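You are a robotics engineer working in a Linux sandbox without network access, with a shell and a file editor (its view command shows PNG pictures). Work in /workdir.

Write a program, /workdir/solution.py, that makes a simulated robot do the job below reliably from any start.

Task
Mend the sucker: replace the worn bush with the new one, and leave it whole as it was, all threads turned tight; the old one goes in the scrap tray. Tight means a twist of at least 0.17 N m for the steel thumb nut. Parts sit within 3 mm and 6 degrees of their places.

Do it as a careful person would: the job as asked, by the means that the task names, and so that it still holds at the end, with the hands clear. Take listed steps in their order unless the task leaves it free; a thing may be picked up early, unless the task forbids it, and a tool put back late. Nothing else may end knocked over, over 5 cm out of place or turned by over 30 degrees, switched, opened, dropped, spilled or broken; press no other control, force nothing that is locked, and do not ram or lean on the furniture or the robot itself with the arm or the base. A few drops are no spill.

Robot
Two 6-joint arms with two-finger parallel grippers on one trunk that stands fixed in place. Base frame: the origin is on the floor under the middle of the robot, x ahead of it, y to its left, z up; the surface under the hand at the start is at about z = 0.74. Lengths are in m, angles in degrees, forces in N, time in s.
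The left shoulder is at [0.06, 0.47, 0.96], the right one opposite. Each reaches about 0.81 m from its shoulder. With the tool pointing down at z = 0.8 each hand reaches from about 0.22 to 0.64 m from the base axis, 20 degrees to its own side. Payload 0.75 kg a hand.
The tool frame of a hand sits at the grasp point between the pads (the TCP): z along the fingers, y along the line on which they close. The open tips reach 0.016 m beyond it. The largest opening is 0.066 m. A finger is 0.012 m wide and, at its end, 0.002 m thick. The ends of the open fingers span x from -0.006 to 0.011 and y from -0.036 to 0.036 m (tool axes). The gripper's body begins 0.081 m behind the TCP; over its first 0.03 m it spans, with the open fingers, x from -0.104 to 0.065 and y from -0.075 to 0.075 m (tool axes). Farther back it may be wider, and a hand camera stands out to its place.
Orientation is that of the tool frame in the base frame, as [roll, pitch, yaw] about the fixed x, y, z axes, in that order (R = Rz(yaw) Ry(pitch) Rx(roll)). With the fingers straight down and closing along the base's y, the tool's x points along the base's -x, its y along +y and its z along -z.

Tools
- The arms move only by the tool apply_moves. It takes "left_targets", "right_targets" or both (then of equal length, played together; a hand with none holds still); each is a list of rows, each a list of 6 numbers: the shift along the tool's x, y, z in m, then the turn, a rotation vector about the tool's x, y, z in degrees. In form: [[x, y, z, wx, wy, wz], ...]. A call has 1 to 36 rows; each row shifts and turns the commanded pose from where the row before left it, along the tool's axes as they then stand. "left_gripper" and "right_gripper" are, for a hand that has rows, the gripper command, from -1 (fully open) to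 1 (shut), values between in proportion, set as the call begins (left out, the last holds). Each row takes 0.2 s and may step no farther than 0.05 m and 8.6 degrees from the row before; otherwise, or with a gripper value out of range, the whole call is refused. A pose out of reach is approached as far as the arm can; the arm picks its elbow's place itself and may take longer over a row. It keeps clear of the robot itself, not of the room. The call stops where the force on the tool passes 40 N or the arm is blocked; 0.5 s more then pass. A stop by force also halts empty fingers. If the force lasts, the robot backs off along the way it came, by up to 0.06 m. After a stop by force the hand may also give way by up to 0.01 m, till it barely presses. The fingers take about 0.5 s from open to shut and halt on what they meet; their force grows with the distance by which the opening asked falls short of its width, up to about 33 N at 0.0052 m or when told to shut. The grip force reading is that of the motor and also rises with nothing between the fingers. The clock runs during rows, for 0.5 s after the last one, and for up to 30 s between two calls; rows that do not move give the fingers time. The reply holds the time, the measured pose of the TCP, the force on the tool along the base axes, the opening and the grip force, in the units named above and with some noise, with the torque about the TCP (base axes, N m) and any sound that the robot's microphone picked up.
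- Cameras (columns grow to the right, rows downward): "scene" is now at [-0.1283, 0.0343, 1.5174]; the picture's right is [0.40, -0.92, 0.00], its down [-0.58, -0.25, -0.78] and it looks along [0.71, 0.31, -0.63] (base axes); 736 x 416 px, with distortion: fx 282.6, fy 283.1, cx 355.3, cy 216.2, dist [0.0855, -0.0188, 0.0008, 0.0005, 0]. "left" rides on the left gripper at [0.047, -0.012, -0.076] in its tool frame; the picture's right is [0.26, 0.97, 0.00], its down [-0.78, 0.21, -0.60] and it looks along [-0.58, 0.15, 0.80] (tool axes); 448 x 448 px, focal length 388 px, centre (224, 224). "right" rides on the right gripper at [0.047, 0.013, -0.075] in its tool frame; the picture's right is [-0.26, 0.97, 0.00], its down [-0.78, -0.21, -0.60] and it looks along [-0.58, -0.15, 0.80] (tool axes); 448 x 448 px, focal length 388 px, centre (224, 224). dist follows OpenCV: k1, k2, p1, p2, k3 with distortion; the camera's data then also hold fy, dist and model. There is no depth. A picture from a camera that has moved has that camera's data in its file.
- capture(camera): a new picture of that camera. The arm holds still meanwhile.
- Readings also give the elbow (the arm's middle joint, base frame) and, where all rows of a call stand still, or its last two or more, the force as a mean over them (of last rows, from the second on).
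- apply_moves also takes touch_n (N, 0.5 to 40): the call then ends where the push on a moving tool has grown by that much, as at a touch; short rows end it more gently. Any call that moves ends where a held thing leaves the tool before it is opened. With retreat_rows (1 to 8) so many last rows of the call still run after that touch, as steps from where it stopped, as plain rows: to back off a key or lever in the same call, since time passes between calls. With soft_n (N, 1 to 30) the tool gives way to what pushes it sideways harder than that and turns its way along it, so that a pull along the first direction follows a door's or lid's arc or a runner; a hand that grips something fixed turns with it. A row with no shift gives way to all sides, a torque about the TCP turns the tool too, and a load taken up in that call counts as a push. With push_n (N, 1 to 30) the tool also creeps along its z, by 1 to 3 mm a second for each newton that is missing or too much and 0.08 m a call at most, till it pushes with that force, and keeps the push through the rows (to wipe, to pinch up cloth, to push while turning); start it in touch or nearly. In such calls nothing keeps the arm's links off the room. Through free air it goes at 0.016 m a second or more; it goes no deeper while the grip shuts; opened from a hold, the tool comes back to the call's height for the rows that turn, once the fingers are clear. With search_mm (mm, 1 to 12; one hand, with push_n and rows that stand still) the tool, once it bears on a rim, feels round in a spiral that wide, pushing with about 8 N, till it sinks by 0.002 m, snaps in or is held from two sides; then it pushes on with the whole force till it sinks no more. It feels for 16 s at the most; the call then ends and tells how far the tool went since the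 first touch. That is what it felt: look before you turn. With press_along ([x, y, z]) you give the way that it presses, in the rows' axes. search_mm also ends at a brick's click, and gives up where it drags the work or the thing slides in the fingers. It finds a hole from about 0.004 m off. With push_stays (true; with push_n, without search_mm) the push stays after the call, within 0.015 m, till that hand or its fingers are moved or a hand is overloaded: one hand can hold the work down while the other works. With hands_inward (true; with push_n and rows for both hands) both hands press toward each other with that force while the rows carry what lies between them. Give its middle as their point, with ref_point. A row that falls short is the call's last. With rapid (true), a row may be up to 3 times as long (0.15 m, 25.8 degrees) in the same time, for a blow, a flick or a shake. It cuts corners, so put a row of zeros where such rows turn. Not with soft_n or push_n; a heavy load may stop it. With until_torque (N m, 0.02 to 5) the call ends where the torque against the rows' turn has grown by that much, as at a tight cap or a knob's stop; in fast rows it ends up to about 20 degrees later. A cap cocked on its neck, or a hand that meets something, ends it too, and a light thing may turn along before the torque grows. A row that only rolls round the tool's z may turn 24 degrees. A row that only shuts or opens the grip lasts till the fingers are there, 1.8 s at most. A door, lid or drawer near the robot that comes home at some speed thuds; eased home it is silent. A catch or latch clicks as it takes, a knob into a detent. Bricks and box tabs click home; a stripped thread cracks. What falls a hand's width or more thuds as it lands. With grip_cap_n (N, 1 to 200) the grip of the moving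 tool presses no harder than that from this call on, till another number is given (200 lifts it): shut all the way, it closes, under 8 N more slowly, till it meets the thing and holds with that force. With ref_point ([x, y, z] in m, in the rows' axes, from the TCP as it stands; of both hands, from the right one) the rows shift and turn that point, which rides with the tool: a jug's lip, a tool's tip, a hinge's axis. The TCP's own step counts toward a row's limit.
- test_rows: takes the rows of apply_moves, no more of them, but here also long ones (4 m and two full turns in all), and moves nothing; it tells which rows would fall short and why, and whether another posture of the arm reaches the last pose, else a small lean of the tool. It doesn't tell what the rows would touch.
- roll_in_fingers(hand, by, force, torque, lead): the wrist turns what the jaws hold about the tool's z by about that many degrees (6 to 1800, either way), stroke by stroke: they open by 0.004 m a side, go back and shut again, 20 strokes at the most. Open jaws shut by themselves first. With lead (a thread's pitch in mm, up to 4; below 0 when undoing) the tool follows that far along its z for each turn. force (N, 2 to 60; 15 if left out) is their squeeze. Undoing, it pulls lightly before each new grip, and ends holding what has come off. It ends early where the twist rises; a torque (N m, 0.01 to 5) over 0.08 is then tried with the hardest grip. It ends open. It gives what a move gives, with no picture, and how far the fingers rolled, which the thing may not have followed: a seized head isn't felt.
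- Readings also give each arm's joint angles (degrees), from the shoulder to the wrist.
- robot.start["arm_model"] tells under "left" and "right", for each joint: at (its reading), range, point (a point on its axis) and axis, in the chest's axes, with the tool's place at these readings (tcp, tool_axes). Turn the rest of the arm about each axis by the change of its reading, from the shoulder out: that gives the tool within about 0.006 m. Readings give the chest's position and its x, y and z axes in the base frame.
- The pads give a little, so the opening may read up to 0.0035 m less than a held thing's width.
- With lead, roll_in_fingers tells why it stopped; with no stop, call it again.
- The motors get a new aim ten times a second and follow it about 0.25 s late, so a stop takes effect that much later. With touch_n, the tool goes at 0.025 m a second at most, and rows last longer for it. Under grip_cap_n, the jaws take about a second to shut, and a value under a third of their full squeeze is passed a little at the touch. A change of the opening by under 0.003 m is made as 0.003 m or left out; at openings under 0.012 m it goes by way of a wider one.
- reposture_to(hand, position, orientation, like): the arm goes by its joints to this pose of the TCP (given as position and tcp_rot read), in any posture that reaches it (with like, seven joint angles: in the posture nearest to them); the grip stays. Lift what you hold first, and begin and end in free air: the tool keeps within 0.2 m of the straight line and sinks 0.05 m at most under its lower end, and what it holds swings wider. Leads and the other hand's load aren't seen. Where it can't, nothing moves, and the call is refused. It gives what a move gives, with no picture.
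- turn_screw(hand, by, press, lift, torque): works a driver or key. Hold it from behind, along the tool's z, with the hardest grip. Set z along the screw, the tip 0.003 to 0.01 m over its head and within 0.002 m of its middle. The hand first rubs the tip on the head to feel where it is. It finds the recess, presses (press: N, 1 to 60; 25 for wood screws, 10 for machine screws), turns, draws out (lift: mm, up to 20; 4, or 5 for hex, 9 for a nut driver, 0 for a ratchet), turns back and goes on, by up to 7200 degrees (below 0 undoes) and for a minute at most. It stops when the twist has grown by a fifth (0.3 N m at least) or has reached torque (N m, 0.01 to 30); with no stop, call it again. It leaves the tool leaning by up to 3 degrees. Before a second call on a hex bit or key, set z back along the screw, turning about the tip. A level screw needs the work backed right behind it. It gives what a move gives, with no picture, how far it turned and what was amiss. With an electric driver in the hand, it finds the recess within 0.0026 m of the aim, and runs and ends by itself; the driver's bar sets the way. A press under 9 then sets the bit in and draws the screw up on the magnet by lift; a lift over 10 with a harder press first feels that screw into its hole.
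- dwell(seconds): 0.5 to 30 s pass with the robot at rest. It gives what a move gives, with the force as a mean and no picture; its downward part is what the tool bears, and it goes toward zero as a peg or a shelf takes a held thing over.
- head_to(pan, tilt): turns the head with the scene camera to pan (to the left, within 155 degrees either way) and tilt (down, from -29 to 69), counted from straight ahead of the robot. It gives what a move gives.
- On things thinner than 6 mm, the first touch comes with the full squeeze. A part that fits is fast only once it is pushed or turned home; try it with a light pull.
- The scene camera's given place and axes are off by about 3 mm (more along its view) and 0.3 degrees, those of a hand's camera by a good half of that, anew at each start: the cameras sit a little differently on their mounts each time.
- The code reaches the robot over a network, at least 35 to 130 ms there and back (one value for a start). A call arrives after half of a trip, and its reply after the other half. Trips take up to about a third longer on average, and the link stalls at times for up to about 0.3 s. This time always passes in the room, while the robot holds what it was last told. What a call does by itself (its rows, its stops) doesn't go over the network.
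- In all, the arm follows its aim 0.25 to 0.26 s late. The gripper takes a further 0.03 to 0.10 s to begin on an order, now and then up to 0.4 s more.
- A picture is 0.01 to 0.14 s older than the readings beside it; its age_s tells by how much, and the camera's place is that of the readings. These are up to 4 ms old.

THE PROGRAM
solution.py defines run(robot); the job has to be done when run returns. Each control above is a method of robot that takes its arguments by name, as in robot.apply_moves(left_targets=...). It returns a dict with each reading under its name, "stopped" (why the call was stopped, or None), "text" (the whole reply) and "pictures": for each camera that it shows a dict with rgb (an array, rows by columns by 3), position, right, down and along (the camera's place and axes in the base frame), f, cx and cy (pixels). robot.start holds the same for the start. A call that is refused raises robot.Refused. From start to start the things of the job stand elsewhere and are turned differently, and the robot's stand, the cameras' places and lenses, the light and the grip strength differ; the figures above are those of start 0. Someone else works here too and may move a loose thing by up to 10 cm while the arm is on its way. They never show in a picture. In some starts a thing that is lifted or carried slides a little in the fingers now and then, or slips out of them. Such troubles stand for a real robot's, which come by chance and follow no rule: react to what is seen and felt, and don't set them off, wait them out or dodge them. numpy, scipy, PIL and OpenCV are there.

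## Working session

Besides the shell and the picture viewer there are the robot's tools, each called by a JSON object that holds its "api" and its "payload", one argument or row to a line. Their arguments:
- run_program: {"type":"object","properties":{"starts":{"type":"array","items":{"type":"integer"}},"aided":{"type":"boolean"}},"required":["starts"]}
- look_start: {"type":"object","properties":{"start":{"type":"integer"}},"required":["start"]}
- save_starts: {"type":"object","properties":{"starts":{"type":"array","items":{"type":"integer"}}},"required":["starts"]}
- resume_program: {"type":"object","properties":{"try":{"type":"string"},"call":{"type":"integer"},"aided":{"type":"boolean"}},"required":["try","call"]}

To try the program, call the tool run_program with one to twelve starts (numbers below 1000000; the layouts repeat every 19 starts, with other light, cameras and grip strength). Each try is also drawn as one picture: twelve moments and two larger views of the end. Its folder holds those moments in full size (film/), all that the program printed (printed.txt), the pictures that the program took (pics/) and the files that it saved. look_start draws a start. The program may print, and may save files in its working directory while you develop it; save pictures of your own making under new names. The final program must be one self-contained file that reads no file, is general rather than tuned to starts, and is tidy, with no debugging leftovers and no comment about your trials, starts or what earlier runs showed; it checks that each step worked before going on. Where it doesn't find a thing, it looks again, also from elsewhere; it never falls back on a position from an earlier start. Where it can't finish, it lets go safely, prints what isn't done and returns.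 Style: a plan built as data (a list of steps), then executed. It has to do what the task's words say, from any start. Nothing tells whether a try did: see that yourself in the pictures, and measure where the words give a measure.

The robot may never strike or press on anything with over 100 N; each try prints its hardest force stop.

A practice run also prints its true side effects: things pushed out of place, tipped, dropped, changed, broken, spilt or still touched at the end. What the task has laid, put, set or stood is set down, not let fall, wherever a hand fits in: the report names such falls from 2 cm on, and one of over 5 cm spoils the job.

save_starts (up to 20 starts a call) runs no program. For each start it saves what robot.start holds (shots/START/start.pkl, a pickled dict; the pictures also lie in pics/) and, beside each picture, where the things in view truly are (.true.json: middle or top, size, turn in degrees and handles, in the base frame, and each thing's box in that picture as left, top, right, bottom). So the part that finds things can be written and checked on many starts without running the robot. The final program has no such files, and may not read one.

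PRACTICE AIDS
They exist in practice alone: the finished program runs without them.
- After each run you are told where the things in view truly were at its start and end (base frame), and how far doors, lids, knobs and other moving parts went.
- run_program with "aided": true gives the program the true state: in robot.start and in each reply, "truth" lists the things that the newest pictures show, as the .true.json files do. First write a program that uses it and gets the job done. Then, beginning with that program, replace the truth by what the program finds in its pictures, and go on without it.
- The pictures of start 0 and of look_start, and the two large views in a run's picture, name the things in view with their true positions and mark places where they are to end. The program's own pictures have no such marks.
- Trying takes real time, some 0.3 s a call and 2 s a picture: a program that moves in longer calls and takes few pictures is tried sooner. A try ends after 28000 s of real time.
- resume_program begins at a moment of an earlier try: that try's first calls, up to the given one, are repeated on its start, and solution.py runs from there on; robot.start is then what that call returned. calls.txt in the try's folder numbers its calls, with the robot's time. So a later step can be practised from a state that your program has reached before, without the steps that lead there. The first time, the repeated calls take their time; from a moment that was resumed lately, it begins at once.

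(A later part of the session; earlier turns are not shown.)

```bash
cd /workdir && cat src/p5_hands.py
```

```text
# ---------------------------------------------------------------- handling the parts

NUT_OPENING, LIGHT_GRIP = 33.0, 21.2
HARDEST, TIGHT, TIGHT_ENOUGH, LOOSE = 0.32, 0.25, 0.2, 0.11
LEAN_BACK, LEAN_AHEAD = -35, 40
HOVER = 18.0
SLIGHT_CANT = np.radians(6)


def leans_from(least):
    return np.arange(least, LEAN_AHEAD, 3)


class Hands(Bench):
    """Taking, carrying, fitting and turning parts."""

    def tool_for(self, place, heading, hold=None):
        """The tool's pose with the held part level at a place."""
        return yawed(heading, place[:3, 3]) @ inv(self.hold if hold is None else hold)

    def clearance(self, part, tools):
        """How near the open hand comes to anything but a part, in each of the poses."""
        points, pads = hand_points(part.opening, self.arm.mount[:3, 3]), apply(tools[0], PADS[None])
        near = [thing for thing in self.obstacles(part) if 0 < distance_to(pads, [thing])[0] < 150]
        return distance_to(np.vstack([apply(tool, points) for tool in tools]), near).reshape(len(tools), -1).min(1)

    def stance(self, part, place, leans=leans_from(0), at_seat=False):
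        return self.best_stance(part, place, leans, at_seat)[1:]

    def best_stance(self, part, place, leans, at_seat, blocked=()):
        """The cost, heading and lean of the best way to have a part at a place; earlier leans are preferred.

        A well bent arm is the steadier, so the hand leans out to spare the arm some of its reach.
        Headings at which the hand has been blocked are shunned. A fallen part is laid down
        askew to the arm, where the wrist can lean both ways to turn it up.
        """
        arm = self.arm
        radial = bearing_of(place[:3, 3], arm.chain.shoulder)
        easiest, headings = radial, radial + np.arange(-150, 151, 7.5)
        if not part.round and not (self.held and not at_seat):
            headings = radial + wrap(yaw_of(place) + np.array([0] if part.tilt else [0, 180]) - radial)
        elif at_seat and part.swing < 90:
            middle = self.middle_heading(place)
            headings = middle + np.arange(-part.swing, part.swing + 1, 5)
            easiest = middle if part.form is NUT else radial
        rise, ease = (max(0, part.pin + 10 - part.seat[2, 3]), 35) if at_seat else (15, 20)
        sample = self.tool_for(place, radial, part.hold(0))
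        error = arm.reading_for(sample) @ inv(sample)
        options = []
        for lean in leans:
            tools = [self.tool_for(place, heading, part.hold(lean)) for heading in headings]
            clears = np.full(len(tools), np.inf) if at_seat else self.clearance(part, tools)
            for heading, tool, clear in zip(headings, tools, clears):
                spare = min(arm.chain.spare(error @ shift(z=up) @ tool) for up in (0, rise))
                cost = abs(lean - leans[0]) + 0.05 * abs(heading - easiest)
                cost += 0.2 * max(0, abs(heading - radial) - 90) + 10 * max(0, abs(heading - radial) - 150)
                cost += 4 * max(0, 12 - clear) + 6 * max(0, 4 - clear)
                cost += 0.6 * max(0, ease - spare) + 3 * max(0, 12 - spare)
                cost += 5 * max(0, 15 - arm.chain.wrist_bend(error @ tool))
                cost += 0.3 * max(0, 55 - abs(heading - radial)) * bool(self.held and part.tilt)
                cost += 25 * sum(abs(heading - other) < 6 for other in blocked)
                options.append((cost + 1.2 * max(0, lean - 12) * (at_seat and part.form is NUT), heading, lean))
        return min(options)

    def middle_heading(self, place):
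        """The way along the sucker's x axis that is nearer to the arm's own bearing."""
        radial = bearing_of(place[:3, 3], self.arm.chain.shoulder)
        return radial + wrap(yaw_of(self.sucker) - radial, 180)

    def way_to_take(self, part, least_lean, blocked):
        """The stance for taking a part: a fallen one so that it can be turned up, a crowded one as there is room."""
        leans = np.arange(LEAN_BACK, LEAN_AHEAD + 1, 5)[::np.sign(part.tilt)] if part.tilt else leans_from(least_lean)
        ways = range(-2, 3) if part.form is PLATE else (0, 1) if part.form is BUSH or part.tilt % 180 else (0,)
        options = []
        for crowded in (0,) if part.mounted else ways:
            part.lay(part.tilt, crowded)
            shunned = [heading for way, heading in blocked if way == crowded]
            cost, heading, lean = self.best_stance(part, part.place, leans_from(0) if crowded else leans,
                                                   part.mounted, shunned)
            cost += abs(crowded) * (15 + 20 * bool(part.tilt) + 100 * part.parked)
            options.append((cost, crowded, heading, lean))
        _, crowded, heading, lean = min(options)
        part.lay(part.tilt, crowded)
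        return heading, lean

    def reach_for(self, part, least_lean=0):
        """Put the open fingers round a part."""
        arm, blocked = self.arm, []
        for _ in range(8):
            heading, lean = self.way_to_take(part, least_lean, blocked)
            hold, planned, way = part.hold(lean), part.place, (part.tilt, part.crowded)
            cant = self.cant_for(part, heading, hold)
            above = max(30, part.height - part.grip[2] + 18, part.pin - part.seat[2, 3] if part.mounted else 0)
            back = apply(yawed(heading), np.array([0 if part.mounted else -0.7 * max(0, lean - 15), 0, above]))
            arm.travel(shift(*back) @ self.grasp(part, heading, hold, cant), opening=part.opening)
            view = self.sight()
            if not self.verify(part, view):
                self.search(part, *[] if part.mounted else [view])
                continue
            step = gap(part.place, planned)
            if (part.tilt, part.crowded) != way or np.hypot(*step[:2]) > 12 or part.tilt % 180 and abs(step[5]) > 0.5:
                continue
            if np.linalg.norm(self.cant_for(part, heading, hold) - cant) > 1.5 * SLIGHT_CANT:
                continue
            part.doubtful = False
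            miss = arm.miss(shift(z=7) @ self.grasp(part, heading, hold, cant), PADS)
            aside = shift(*miss[:2], -4) @ arm.command
            arm.send(arm.straight(arm.command, aside, 15) + arm.straight(aside, shift(*miss) @ arm.command, 8))
            if self.locate(part, self.sight()):
                tool = self.grasp(part, heading, hold, cant)
                if arm.creep(tool, force=3, near=1) < 2.5:
                    arm.settle(tool)
                    self.hold, self.heading, self.lean = hold, heading, lean
                    return
                blocked.append((part.crowded, heading))
                arm.relax()
        raise Trouble(f"the fingers could not be put round the {part.name}")

    def grasp(self, part, heading, hold, cant):
        """The tool's pose for taking a part where it is now."""
        if not part.round:
            heading += wrap(yaw_of(part.place) - heading, 180)
        level = UP * part.grip[2]
        point = apply(part.place, level)
        return twist(np.r_[0, 0, 0, cant], point) @ self.tool_for(shift(*point - level), heading, hold)

    def cant_for(self, part, heading, hold):
        """The turn by which the hand cants along with a fallen plate, if the arm reaches so far."""
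        angle = np.arcsin(part.place[2, 1]) * (part.form is PLATE)
        cant = upright(part.place)[:3, 0] * (angle - np.clip(angle, -SLIGHT_CANT, SLIGHT_CANT))
        return cant * (self.arm.chain.spare(self.arm.reading_for(self.grasp(part, heading, hold, cant))) > 10)

    def shut_on(self, part):
        """Take hold of a part."""
        arm = self.arm
        arm.grip(0)
        if not part.waist - 4.5 < arm.width < part.width + (4 if part.crowded else 1.5):
            arm.grip(part.opening)
            part.doubtful = not part.mounted
            raise Trouble(f"the fingers missed the {part.name}")
        arm.relax()
        x, _, z = (inv(arm.tool) @ part.place)[:3, 3]
        self.hold = pose(self.hold[:3, :3], (x, self.hold[1, 3], z))
        self.held, arm.holding, part.firm = part, True, False

    def release(self):
        """Count the held part as standing by itself from now on."""
        self.arm.relax()
        self.held.place, self.held, self.arm.holding = self.arm.tool @ self.hold, None, False

    def let_go(self, above=30):
        """Open the fingers and draw them up."""
        opening = self.held.opening
        self.release()
        self.arm.grip(opening)
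        self.arm.move_by(z=above, stride=8)

    def pick_up(self, part, least_lean=0):
        """Take a part off its pin or off the bench."""
        arm = self.arm
        self.reach_for(part, least_lean)
        self.shut_on(part)
        if part.mounted:
            if not self.draw_off(part):
                raise Trouble(f"the {part.name} does not come off")
        elif arm.creep(shift(z=20) @ arm.tool, force=8, stride=8, near=6) > 10:
            self.let_go()
            part.lost = part.glimpsed = True
            raise Trouble(f"the {part.name} does not lift")
        else:
            self.sight()

    def draw_off(self, part, pulls=5):
        """Lift the held part off its pin; if it does not come, leave it as it was."""
        arm, start, foot = self.arm, self.arm.tool, part.place[2, 3]
        top = TABLE + STUD_TOP
        if part.form is not NUT:
            top = max(TABLE + PISTON_TOP + 9, apply(self.piston.place, UP * self.piston.height)[2])
        for _ in range(pulls):
            end = shift(z=top + 4 - (start @ self.hold)[2, 3]) @ start
            if arm.creep(end, force=part.force, stride=4, wiggle=part.wiggle, near=2) < 4:
                self.sight()
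                if part.place[2, 3] > top - 1.5:
                    part.mounted = False
                    return True
        arm.creep(shift(z=foot - (start @ self.hold)[2, 3]) @ start, force=1, near=1.5)
        return False

    def fetch(self, part, least_lean, most_lean=LEAN_AHEAD):
        """Have a part upright in the fingers, with their lean within bounds."""
        for slack in range(8):
            if self.held is not part:
                self.pick_up(part, least_lean)
            else:
                self.sight()
            if not part.tilt and not part.crowded and least_lean - 5 - slack < self.lean <= most_lean + slack:
                return
            self.park()
        raise Trouble(f"the {part.name} cannot be taken the right way")

    def free_spot(self, part, near, arms):
        """The bare place nearest to a point where the arms can easily set down or take a part."""
        cells, room = Scene.GRID[::3, ::3].reshape(-1, 2), self.room[::3, ::3].ravel()
        points = np.c_[cells, np.full(len(cells), TABLE)]
        clear = np.minimum(room, distance_to(points, self.obstacles(part)))
        cost = np.linalg.norm(cells - near[:2], axis=1) + 20 * np.maximum(0, part.radius + 42 - clear)
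        cost += 20 * np.maximum(0, 125 - np.linalg.norm(cells - self.sucker[:2, 3], axis=1))
        for arm in arms:
            cost += 5 * np.maximum(0, np.abs(np.linalg.norm(cells - arm.chain.shoulder[:2], axis=1) - 440) - 120)
        return shift(*points[cost.argmin()])

    def set_down(self, place, play=4, ground=plain):
        """Stand the held part at a place, by feel."""
        arm, part = self.arm, self.held
        heading, _ = self.stance(part, place, [self.lean])
        arm.travel(shift(z=6 + play) @ self.tool_for(place, heading))
        view = self.sight()
        if view.lacks(apply(inv(view.camera) @ place, circle(0, 0, part.radius + 8)[:, :3]), ground, self.solids(view)):
            raise Trouble(f"the place for the {part.name} is not as it was")
        depth = min(part.place[2, 3], apply(arm.tool, TIPS)[2]) - place[2, 3] + play
        if arm.creep(shift(z=-depth) @ arm.tool, self.hold[:3, 3], force=3, stride=4) > 2 * play + 4:
            if not self.see_held(self.sight()):
                self.let_go()
                part.lost = True
            raise Trouble(f"something is in the way of the {part.name}")
        self.let_go()
        part.place = shift(z=place[2, 3] - part.place[2, 3]) @ upright(part.place)

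    def turn_over(self, part):
        """Take the fallen part in the fingers as turned toward upright, by as much as the hand can lean."""
        turn = np.clip(part.tilt, LEAN_BACK - self.lean, LEAN_AHEAD - self.lean)
        if abs(turn) > 50 and not part.crowded:
            lying = self.hold @ part.rest
            part.lay(part.tilt - turn)
            self.hold, self.lean = lying @ inv(part.rest), self.lean + turn

    def park(self):
        """Put the held part on the bench, between the sucker and the robot."""
        part, fallen = self.held, bool(self.held.tilt)
        self.turn_over(part)
        toward = yawed(bearing_of(self.arm.chain.shoulder, self.sucker[:3, 3]), self.sucker[:3, 3])
        self.set_down(self.free_spot(part, apply(toward, np.array([215 if fallen else 125, 0, 0])), [self.arm]))
        part.lay(min(part.tilts, key=lambda tilt: abs(tilt - part.tilt)))
        part.parked, view = True, self.sight()
        if not (self.scan(part, view, 35) if fallen else self.locate(part, view)):
            self.search(part, view)

    def pin_of(self, part, view):
        """The top of the pin that a part goes over, as a place."""
        if part.pin == PISTON_TOP:
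            self.locate(self.piston, view)
            return self.piston.place @ shift(z=self.piston.height)
        return self.seat_of(part, part.pin - part.seat[2, 3])

    def depth_of(self, part, pin):
        """How far a part is down its pin at least."""
        return min(pin[2, 3], TABLE + part.pin + 1) - part.place[2, 3]

    def thread_on(self, part, depth):
        """Bring the held part down over its pin; where it bears on the pin's top, feel for the hole."""
        arm = self.arm
        for k in range(5):
            pin = self.pin_of(part, self.sight())
            if part.place[2, 3] > pin[2, 3] + 7:
                arm.creep(self.tool_for(shift(z=4) @ pin, self.heading), self.hold[:3, 3], force=2, near=1.5)
                pin = self.pin_of(part, self.sight())
            if self.depth_of(part, pin) < -1:
                arm.settle(self.tool_for(pin, self.heading), self.hold[:3, 3], level=1.2)
            down = shift(*pin[:2, 3], part.place[2, 3] + self.depth_of(part, pin) - depth - 2)
            arm.creep(self.tool_for(down, self.heading), self.hold[:3, 3], force=1.5, stride=2)
            pin = self.pin_of(part, self.sight())
            if k and self.depth_of(part, pin) < depth - 2 and np.hypot(*gap(part.place, pin)[:2]) < 4.5:
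                arm.press(6, search_mm=5)
                pin = self.pin_of(part, self.sight())
            if self.depth_of(part, pin) > depth - 2 and np.hypot(*gap(part.place, pin)[:2]) < 6:
                part.mounted = part.form is not NUT or self.takes_thread(part)
                if part.mounted:
                    return
            arm.relax()
            arm.move_by(z=25 + pin[2, 3] - part.place[2, 3], stride=6)
            self.sight()
            if self.lean < self.stance(part, self.seat_of(part), at_seat=True)[1] - 6:
                break
            arm.travel(self.tool_for(shift(*pin[:2, 3], TABLE + part.pin + HOVER), self.heading))
        raise Trouble(f"the {part.name} does not go onto its pin")

    def takes_thread(self, nut):
        """Give the held nut a first turn, and try with a light pull whether it is fast."""
        self.arm.roll(self.sweep(nut))
        self.arm.creep(shift(z=7) @ self.arm.tool, force=2.5, stride=2.5, near=1.5)
        self.sight()
        return self.rise_of(nut) < THREAD_LENGTH + 4

    def push_home(self, part):
        """Work the held part down its pin into its seat."""
        arm = self.arm
        for k in range(9):
            aside = yawed(137 * k) @ shift(0.7 * np.sqrt(k))
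            seat = shift(*aside[:3, 3]) @ self.seat_of(part, -2)
            force, before = part.force * min(1, (k + 1) / 4), arm.tool[2, 3]
            arm.creep(self.tool_for(seat, self.heading), self.hold[:3, 3], force=force, wiggle=part.wiggle)
            self.sight()
            stuck = k > 2 and arm.tool[2, 3] > before - 1
            if self.rise_of(part) < (5 if stuck else 1.2):
                return
            arm.relax()
        raise Trouble(f"the {part.name} does not go home")

    def press_on(self, part, force):
        """Press on the middle of a part on its pin with the shut fingertips."""
        arm = self.arm
        heading, lean = self.stance(part, part.place, at_seat=True)
        hold = inv(pose(leaning(lean), UP * part.form.mouth - leaning(lean) @ TIPS))
        arm.travel(shift(z=30) @ self.tool_for(part.place, heading, hold), opening=part.opening)
        if not self.locate(part, self.sight()):
            part.lost = True
            raise Trouble(f"the {part.name} is not on its pin")
        tool = self.tool_for(shift(*apply(part.place, UP * part.form.mouth) - UP * part.form.mouth), heading, hold)
        arm.grip(0)
        arm.creep(shift(z=9) @ tool, TIPS, force=2, near=2)
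        arm.settle(tool, TIPS, level=1.2)
        arm.creep(shift(z=-3) @ tool, TIPS, force=4)
        arm.press(force, 15)
        arm.move_by(z=35, stride=8)
        arm.grip(part.opening)

    def carry_to_pin(self, part):
        """Fetch a part and hold it over its pin."""
        seat = self.seat_of(part)
        lean = self.stance(part.standing(), seat, at_seat=True)[1]
        self.fetch(part, lean, lean + 10)
        self.heading = self.stance(part, seat, [self.lean], at_seat=True)[0]
        top = STUD_TOP if part.form is NUT else PISTON_TOP + self.rise_of(self.piston)
        self.arm.travel(self.tool_for(self.seat_of(part, top + HOVER - part.seat[2, 3]), self.heading))

    def sweep(self, nut):
        """How far the hand may roll either way at a nut without meeting the piston."""
        return min(45, 65 - abs(self.heading - self.middle_heading(nut.place)))

    def steady(self, nut, roll):
        """Have the open hand round a nut, rolled by so much and without strain."""
        arm = self.arm
        tool = self.tool_for(self.seat_of(nut, self.rise_of(nut)), self.heading, nut.hold(self.lean)) @ yawed(roll)
        arm.roll_to(tool, NUT_OPENING)
        for _ in range(3):
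            miss = arm.miss(tool, PADS)
            level = -3 < miss[2] < 2 + min(2.5, self.rise_of(nut))
            if level and np.hypot(*miss[:2]) < 3:
                return
            if not level:
                arm.creep(tool, force=2, stride=2, near=2)
            arm.settle(tool, tries=4)
            arm.relax()

    def stroke(self, nut, start, end, opening):
        """Turn a nut by one roll of the wrist."""
        self.steady(nut, start)
        rise = self.rise_of(nut) - THREAD_PITCH * (end - start) / 360
        self.arm.roll(end - start, wait=2, opening=opening)
        if self.arm.width < nut.width - 4.5 or np.hypot(*(apply(self.arm.tool, PADS) - nut.place[:3, 3])[:2]) > 9:
            raise Trouble(f"the fingers have come off the {nut.name}")
        nut.place = self.seat_of(nut, np.clip(rise, 0, THREAD_LENGTH))

    def strokes_for(self, nut, length):
        return int(np.ceil(max(0, length) / THREAD_PITCH * 180 / self.sweep(nut)))

    def wrench(self, nut, way):
        """Turn a nut on (1) or off (-1) in small steps with the hardest grip; gives the highest twist that it took.

        A leaning hand strains against the stud more with each step, and that share is not counted.
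        """
        arm = self.arm
        self.steady(nut, -25 * way)
        arm.roll(8 * way)
        free, highest = arm.twisting(), 0.0
        arm.grip(0)
        for k in range(9):
            arm.roll(3.5 * way)
            twist = way * (arm.twisting() - free)
            highest = max(highest, twist - 0.018 * k)
            if twist >= HARDEST:
                break
        arm.grip(NUT_OPENING)
        return highest

    def ease(self, nut):
        """Turn a stuck nut off with the fingertips pressing the plate down."""
        arm = self.arm
        self.steady(nut, 20)
        arm.creep(shift(z=-10) @ arm.tool, force=8)
        arm.grip(0)
        arm.send([arm.command @ yawed(-3 * k) for k in range(1, 11)])
        arm.relax()
        arm.grip(NUT_OPENING)

    def reach_nut(self, nut):
        """Put the open fingers round a nut on its stud."""
        known = self.rise_of(nut)
        self.reach_for(nut)
        if not nut.mounted:
            raise Trouble(f"the {nut.name} is not on its stud")
        nut.place = self.seat_of(nut, np.clip(known if nut.firm else self.rise_of(nut), 0, THREAD_LENGTH))

    def run_down(self, nut, strokes):
        """Turn a nut on by so many strokes with a light grip, and then on till it is tight."""
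        sweep, twists = self.sweep(nut), []
        for _ in range(8):
            for _ in range(strokes):
                self.stroke(nut, -sweep, sweep, LIGHT_GRIP)
            twists.append(self.wrench(nut, 1))
            if twists[-1] >= TIGHT or sum(twist >= TIGHT_ENOUGH for twist in twists) >= 2:
                self.arm.move_by(z=30, stride=8)
                return self.check_seat(nut)
            strokes = 3 * (twists[-1] < LOOSE)
        raise Trouble(f"the {nut.name} does not get tight")

    def seated(self, part, view):
        play = 2 if part.form in (BUSH, PLATE) else 3
        return self.locate(part, view) and self.rise_of(part) < play and not self.askew(part)

    def check_seat(self, part):
        """Look whether a part is home, from where the hand is or else from the front."""
        if not (self.seated(part, self.sight()) or self.seated(part, self.look_at(part.place[:3, 3], 150))):
            raise Trouble(f"the {part.name} is not in its seat")
        part.place, part.firm = self.seat_of(part), part.form in (BUSH, PLATE, NUT)
```

```bash
cd /workdir && cat src/p6_job.py src/p7_run.py
```

```text
# ---------------------------------------------------------------- the steps of the job
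# Each step goes on from whatever state it finds, so that it can be tried again.

class Job(Hands):

    def stow(self, arm):
        """Draw an arm back before its own shoulder."""
        tool = pose(leaning(0), [330, arm.chain.shoulder[1] * 0.77, TABLE + 260])
        arm.travel(tool)

    def scenes(self):
        """Pictures of the head's camera: as it is, with the arms drawn back, and turned to either side."""
        yield self.scene()
        for arm in self.arms.values():
            self.stow(arm)
        yield self.scene()
        pan, tilt = self.robot.start["head pan, tilt"]
        for turn in (30, -30, 0):
            self.robot.head_to(pan=pan + turn, tilt=tilt)
            yield self.scene()

    def spot(self, finder, name):
        """The place of a large thing, from the first picture of the head's camera that shows it."""
        for scene in self.scenes():
            places = finder(scene)
            if places:
                return places[0]
        raise Trouble(f"the {name} is nowhere to be seen")

    def survey(self):
        """Find the sucker, the tray, the new bush and the bare parts of the bench."""
        for arm in self.arms.values():
            arm.relax()
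        scenes = [Scene(self.robot.start["pictures"]["scene"])]
        self.sucker = self.spot(Scene.suckers, "sucker")
        self.arm, self.helper = sorted(self.arms.values(),
                                       key=lambda arm: level_distance(arm.chain.shoulder, self.sucker[:3, 3]))
        self.fitter = self.arm
        self.stow(self.helper)
        scenes.append(self.scene())
        self.mount_all()
        if not self.calibrate():
            raise Trouble("the hand's camera does not show the sucker")
        self.sucker = self.arm.shed_world_error() @ self.sucker
        self.mount_all()
        self.room = np.max([scene.room() for scene in scenes + [self.scene()]], axis=0)
        spare = self.parts["new bush"]
        for scene in scenes:
            self.tray = next(iter(scene.trays()), self.tray)
            bushes = [place for place in scene.places(brass, 250, 2200)
                      if 40 < level_distance(place[:3, 3], self.sucker[:3, 3]) < 330]
            spare.place = next(iter(bushes), spare.place)
        if spare.place is None:
            spare.place = self.sucker
            self.search(spare)

    def mount_all(self):
        for part in self.parts.values():
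            if part.name != "new bush":
                part.place, part.mounted, part.firm = self.seat_of(part), True, True

    def take_off(self, name):
        part = self.parts[name]
        if name == "cup":
            self.piston.firm = self.parts["ring"].firm = False
        self.lay_aside(part)

    def lay_aside(self, part):
        """Have a part on the bare bench, wherever it is or has fallen."""
        astray = part.place[2, 3] > TABLE + 10 or self.tray is not None and self.in_tray(part)
        if self.held is not part and (part.mounted or astray):
            self.pick_up(part)
        if self.held:
            self.park()

    def piston_home(self, view):
        """Whether a picture shows the piston down and upright."""
        piston = self.piston
        if not self.locate(piston, view):
            return False
        tip = apply(inv(self.sucker) @ piston.place, UP * piston.height)
        return tip[2] < PISTON_TOP + 2 and np.hypot(*tip[:2]) < 4

    def press_piston(self):
        """Push the piston down into the body and set it upright."""
        arm, piston = self.arm, self.piston
        for _ in range(3):
            if self.piston_home(self.look_at(self.sucker[:3, 3] + UP * 80, 150)):
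                return
            self.reach_for(piston)
            self.shut_on(piston)
            arm.creep(self.tool_for(self.seat_of(piston, -1), self.heading), force=piston.force, wiggle=piston.wiggle)
            self.let_go()
            piston.place = self.seat_of(piston)
            if self.piston_home(self.sight()):
                return
        raise Trouble("the piston does not go down")

    def loosen(self, name):
        """Break a nut loose and turn it clear of the plate."""
        nut = self.parts[name]
        self.reach_nut(nut)
        for number in range(10):
            twist = self.wrench(nut, -1)
            if twist < LOOSE:
                for _ in range(4):
                    self.stroke(nut, self.sweep(nut), -self.sweep(nut), 0)
                return
            if number >= 2 or twist >= TIGHT:
                for _ in range(min(number, 3)):
                    self.ease(nut)
        raise Trouble(f"the {name} does not come loose")

    def unscrew(self, name):
        """Run a nut up its thread, lift it off and stand it on the bench."""
        nut = self.parts[name]
        if nut.mounted:
            self.reach_nut(nut)
            nut.firm, sweep = False, self.sweep(nut)
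            for number in range(self.strokes_for(nut, THREAD_LENGTH + 3 - self.rise_of(nut))):
                near_top = self.rise_of(nut) > THREAD_LENGTH - 0.8
                self.stroke(nut, sweep, 0 if near_top and number % 3 == 0 else -sweep, 0)
                if near_top:
                    self.shut_on(nut)
                    if self.draw_off(nut, 1):
                        break
                    self.release()
                    nut.place = self.seat_of(nut, THREAD_LENGTH)
            else:
                raise Trouble(f"the {name} does not come off its thread")
        self.lay_aside(nut)

    def find_tray(self):
        """Look where the tray is now; gives how far it has moved."""
        last, self.tray = self.tray, self.spot(Scene.trays, "scrap tray")
        return np.inf if last is None else np.linalg.norm(gap(self.tray, last)[:2])

    def change_hands(self):
        self.stow(self.arm)
        self.arm, self.helper = self.helper, self.arm

    def in_tray(self, part):
        return self.held is not part and level_distance(part.place[:3, 3], self.tray[:3, 3]) < 45

    def scrap(self, name):
        """Take a part off and stand it in the scrap tray, with the other hand if that lies too far.

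        A part that has fallen into the tray is taken up once more and set down properly.
        """
        part = self.parts[name]
        if self.tray is None:
            self.find_tray()
        if not self.in_tray(part) or part.doubtful and not self.retaken:
            self.retaken = self.in_tray(part)
            if self.stance(part.standing(), self.tray)[1] > 15 and self.arm is self.fitter:
                self.hand_over(part)
            self.fetch(part, self.stance(part.standing(), self.tray)[1])
            for _ in range(3):
                heading, _ = self.stance(part, self.tray, [self.lean])
                self.arm.travel(self.tool_for(shift(z=140) @ self.tray, heading))
                if self.find_tray() < 15:
                    break
            self.set_down(shift(z=TRAY_FLOOR - TABLE) @ self.tray, 10, red)
            if not self.locate(part, self.sight()):
                part.lost = True
                raise Trouble(f"the {name} is not to be seen in the tray")
        if self.arm is not self.fitter:
            self.change_hands()

    def hand_over(self, part):
        """Leave a part where the other hand reaches it, and go on with that hand."""
        if not self.in_tray(part):
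            self.fetch(part, 0)
            between = (self.sucker[:3, 3] + self.tray[:3, 3]) / 2
            self.set_down(self.free_spot(part, between, self.arms.values()))
        self.change_hands()
        self.calibrate()

    def put_on(self, name):
        """Slide a part down its pin into its seat."""
        part = self.parts[name]
        self.start_on_pin(part, 6)
        self.push_home(part)
        self.let_go(PISTON_TOP + 10 - part.seat[2, 3])
        self.check_seat(part)

    def start_on_pin(self, part, depth):
        """Have a part in the fingers, and so far down its pin at least."""
        if part.mounted and self.held is not part:
            self.reach_for(part)
            self.shut_on(part)
            if part.mounted and self.askew(part):
                self.draw_off(part)
        if not part.mounted:
            self.carry_to_pin(part)
            self.thread_on(part, depth)

    def screw_on(self, name):
        """Start a nut on its stud, run it down and turn it tight."""
        nut, fresh = self.parts[name], not self.parts[name].mounted
        self.start_on_pin(nut, 4.6)
        self.release()
        nut.place = self.seat_of(nut, THREAD_LENGTH if fresh else np.clip(self.rise_of(nut), 0, THREAD_LENGTH))
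        self.run_down(nut, self.strokes_for(nut, self.rise_of(nut) + 0.2))

    def tighten(self, name):
        """Take up a nut's slack, now that both bear on the plate, and prove that it is tight."""
        nut = self.parts[name]
        self.reach_nut(nut)
        self.wrench(nut, 1)
        self.run_down(nut, 0)

    def snap_on(self, name):
        """Set a part on the piston's stem, and press it down with the fingertips till it snaps."""
        arm, part = self.arm, self.parts[name]
        if not part.mounted:
            arm.sounds = ""
            self.start_on_pin(part, 4.6)
            self.let_go()
        for force in (18, 24, 30):
            if "snap" not in arm.sounds:
                self.press_on(part, force)
        if "snap" not in arm.sounds:
            raise Trouble(f"the {name} does not snap on")
        self.check_seat(part)

    def stand_clear(self):
        """Look the sucker over from above, and draw the hand back."""
        view = self.look_at(self.sucker[:3, 3] + UP * 80, 170)
        for name in ("first nut", "second nut", "cup"):
            part = self.parts[name]
            if not self.locate(part, view) or abs(self.rise_of(part)) > 3:
                raise Trouble(f"the {name} is not in its seat")
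        self.stow(self.arm)

    def raise_hand(self):
        """Get the hand up into free air, leaving on its pin what is on it."""
        arm, part = self.arm, self.held
        arm.relax()
        if part and not arm.holding:
            part.place, part.lost, self.held = arm.tool @ self.hold, True, None
        elif part and part.mounted:
            self.let_go(0)
        if not self.held and arm.opening < arm.width + 3:
            arm.grip(arm.width + GAPE)
        arm.move_by(z=max(0, TRAVEL_HEIGHT - arm.tool[2, 3]), stride=6)

    def recover(self):
        """After a trouble, raise the hand and find again what was lost."""
        self.raise_hand()
        for part in self.parts.values():
            if part.lost:
                self.retrieve(part)

    def retrieve(self, part):
        """Find a part that was dropped, on its pin or elsewhere."""
        below, seat = shift(*part.place[:2, 3], TABLE) @ yawed(yaw_of(part.place)), self.seat_of(part)
        part.lay(0)
        part.mounted = np.hypot(*gap(below, seat)[:2]) < 60
        part.place = self.seat_of(part, np.clip(self.rise_of(part), 0, part.pin - part.seat[2, 3] - 3))
        views = (self.look_at(seat[:3, 3], 150, turn) for turn in (0, 40, -40))
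        if not (part.mounted and any(convincing(self.locate(part, view)) for view in views)):
            part.place, part.mounted = below, False
            if part.hidden_from is self.fitter:
                self.bring_back(part)
            else:
                self.search(part)
        part.lost = False

    def bring_back(self, part):
        """Let the other hand search its side of the bench, and set the part where both hands reach it."""
        self.change_hands()
        try:
            self.calibrate()
            self.search(part)
            self.fetch(part, 0)
            self.set_down(self.free_spot(part, self.sucker[:3, 3], self.arms.values()))
        finally:
            self.empty_hand()
            self.change_hands()

    def empty_hand(self):
        self.raise_hand()
        if self.held:
            self.park()

    def give_up(self):
        """Set down what is held and draw the hand back, as far as that can be done safely."""
        try:
            self.empty_hand()
            self.stow(self.arm)
        except (Trouble, self.robot.Refused) as trouble:
            print(f"the hand is not clear: {trouble}")


TRIES = 5
PLAN = [
    (Job.survey,),
    (Job.take_off, "cup"),
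    (Job.take_off, "ring"),
    (Job.press_piston,),
    (Job.loosen, "second nut"),
    (Job.loosen, "first nut"),
    (Job.unscrew, "first nut"),
    (Job.unscrew, "second nut"),
    (Job.take_off, "plate"),
    (Job.scrap, "worn bush"),
    (Job.press_piston,),
    (Job.put_on, "new bush"),
    (Job.put_on, "plate"),
    (Job.screw_on, "second nut"),
    (Job.screw_on, "first nut"),
    (Job.tighten, "second nut"),
    (Job.tighten, "first nut"),
    (Job.put_on, "ring"),
    (Job.snap_on, "cup"),
    (Job.stand_clear,),
]


def title(step, *arguments):
    return " ".join([step.__name__.replace("_", " "), *arguments])


def attempt(job, step, *arguments):
    """Do one step of the plan, recovering and trying again after a trouble."""
    for number in range(TRIES):
        try:
            if number:
                job.recover()
            step(job, *arguments)
            return True
        except (Trouble, job.robot.Refused, ValueError, cv2.error) as trouble:
            print(f"{title(step, *arguments)}: {trouble}")
    return False


def run(robot):
    job = Job(robot)
    for number, entry in enumerate(PLAN):
        if not attempt(job, *entry):
            job.give_up()
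            print("Not done:", ", ".join(title(*entry) for entry in PLAN[number:]))
            return
    print("The sucker is mended, and the worn bush is in the scrap tray.")
```

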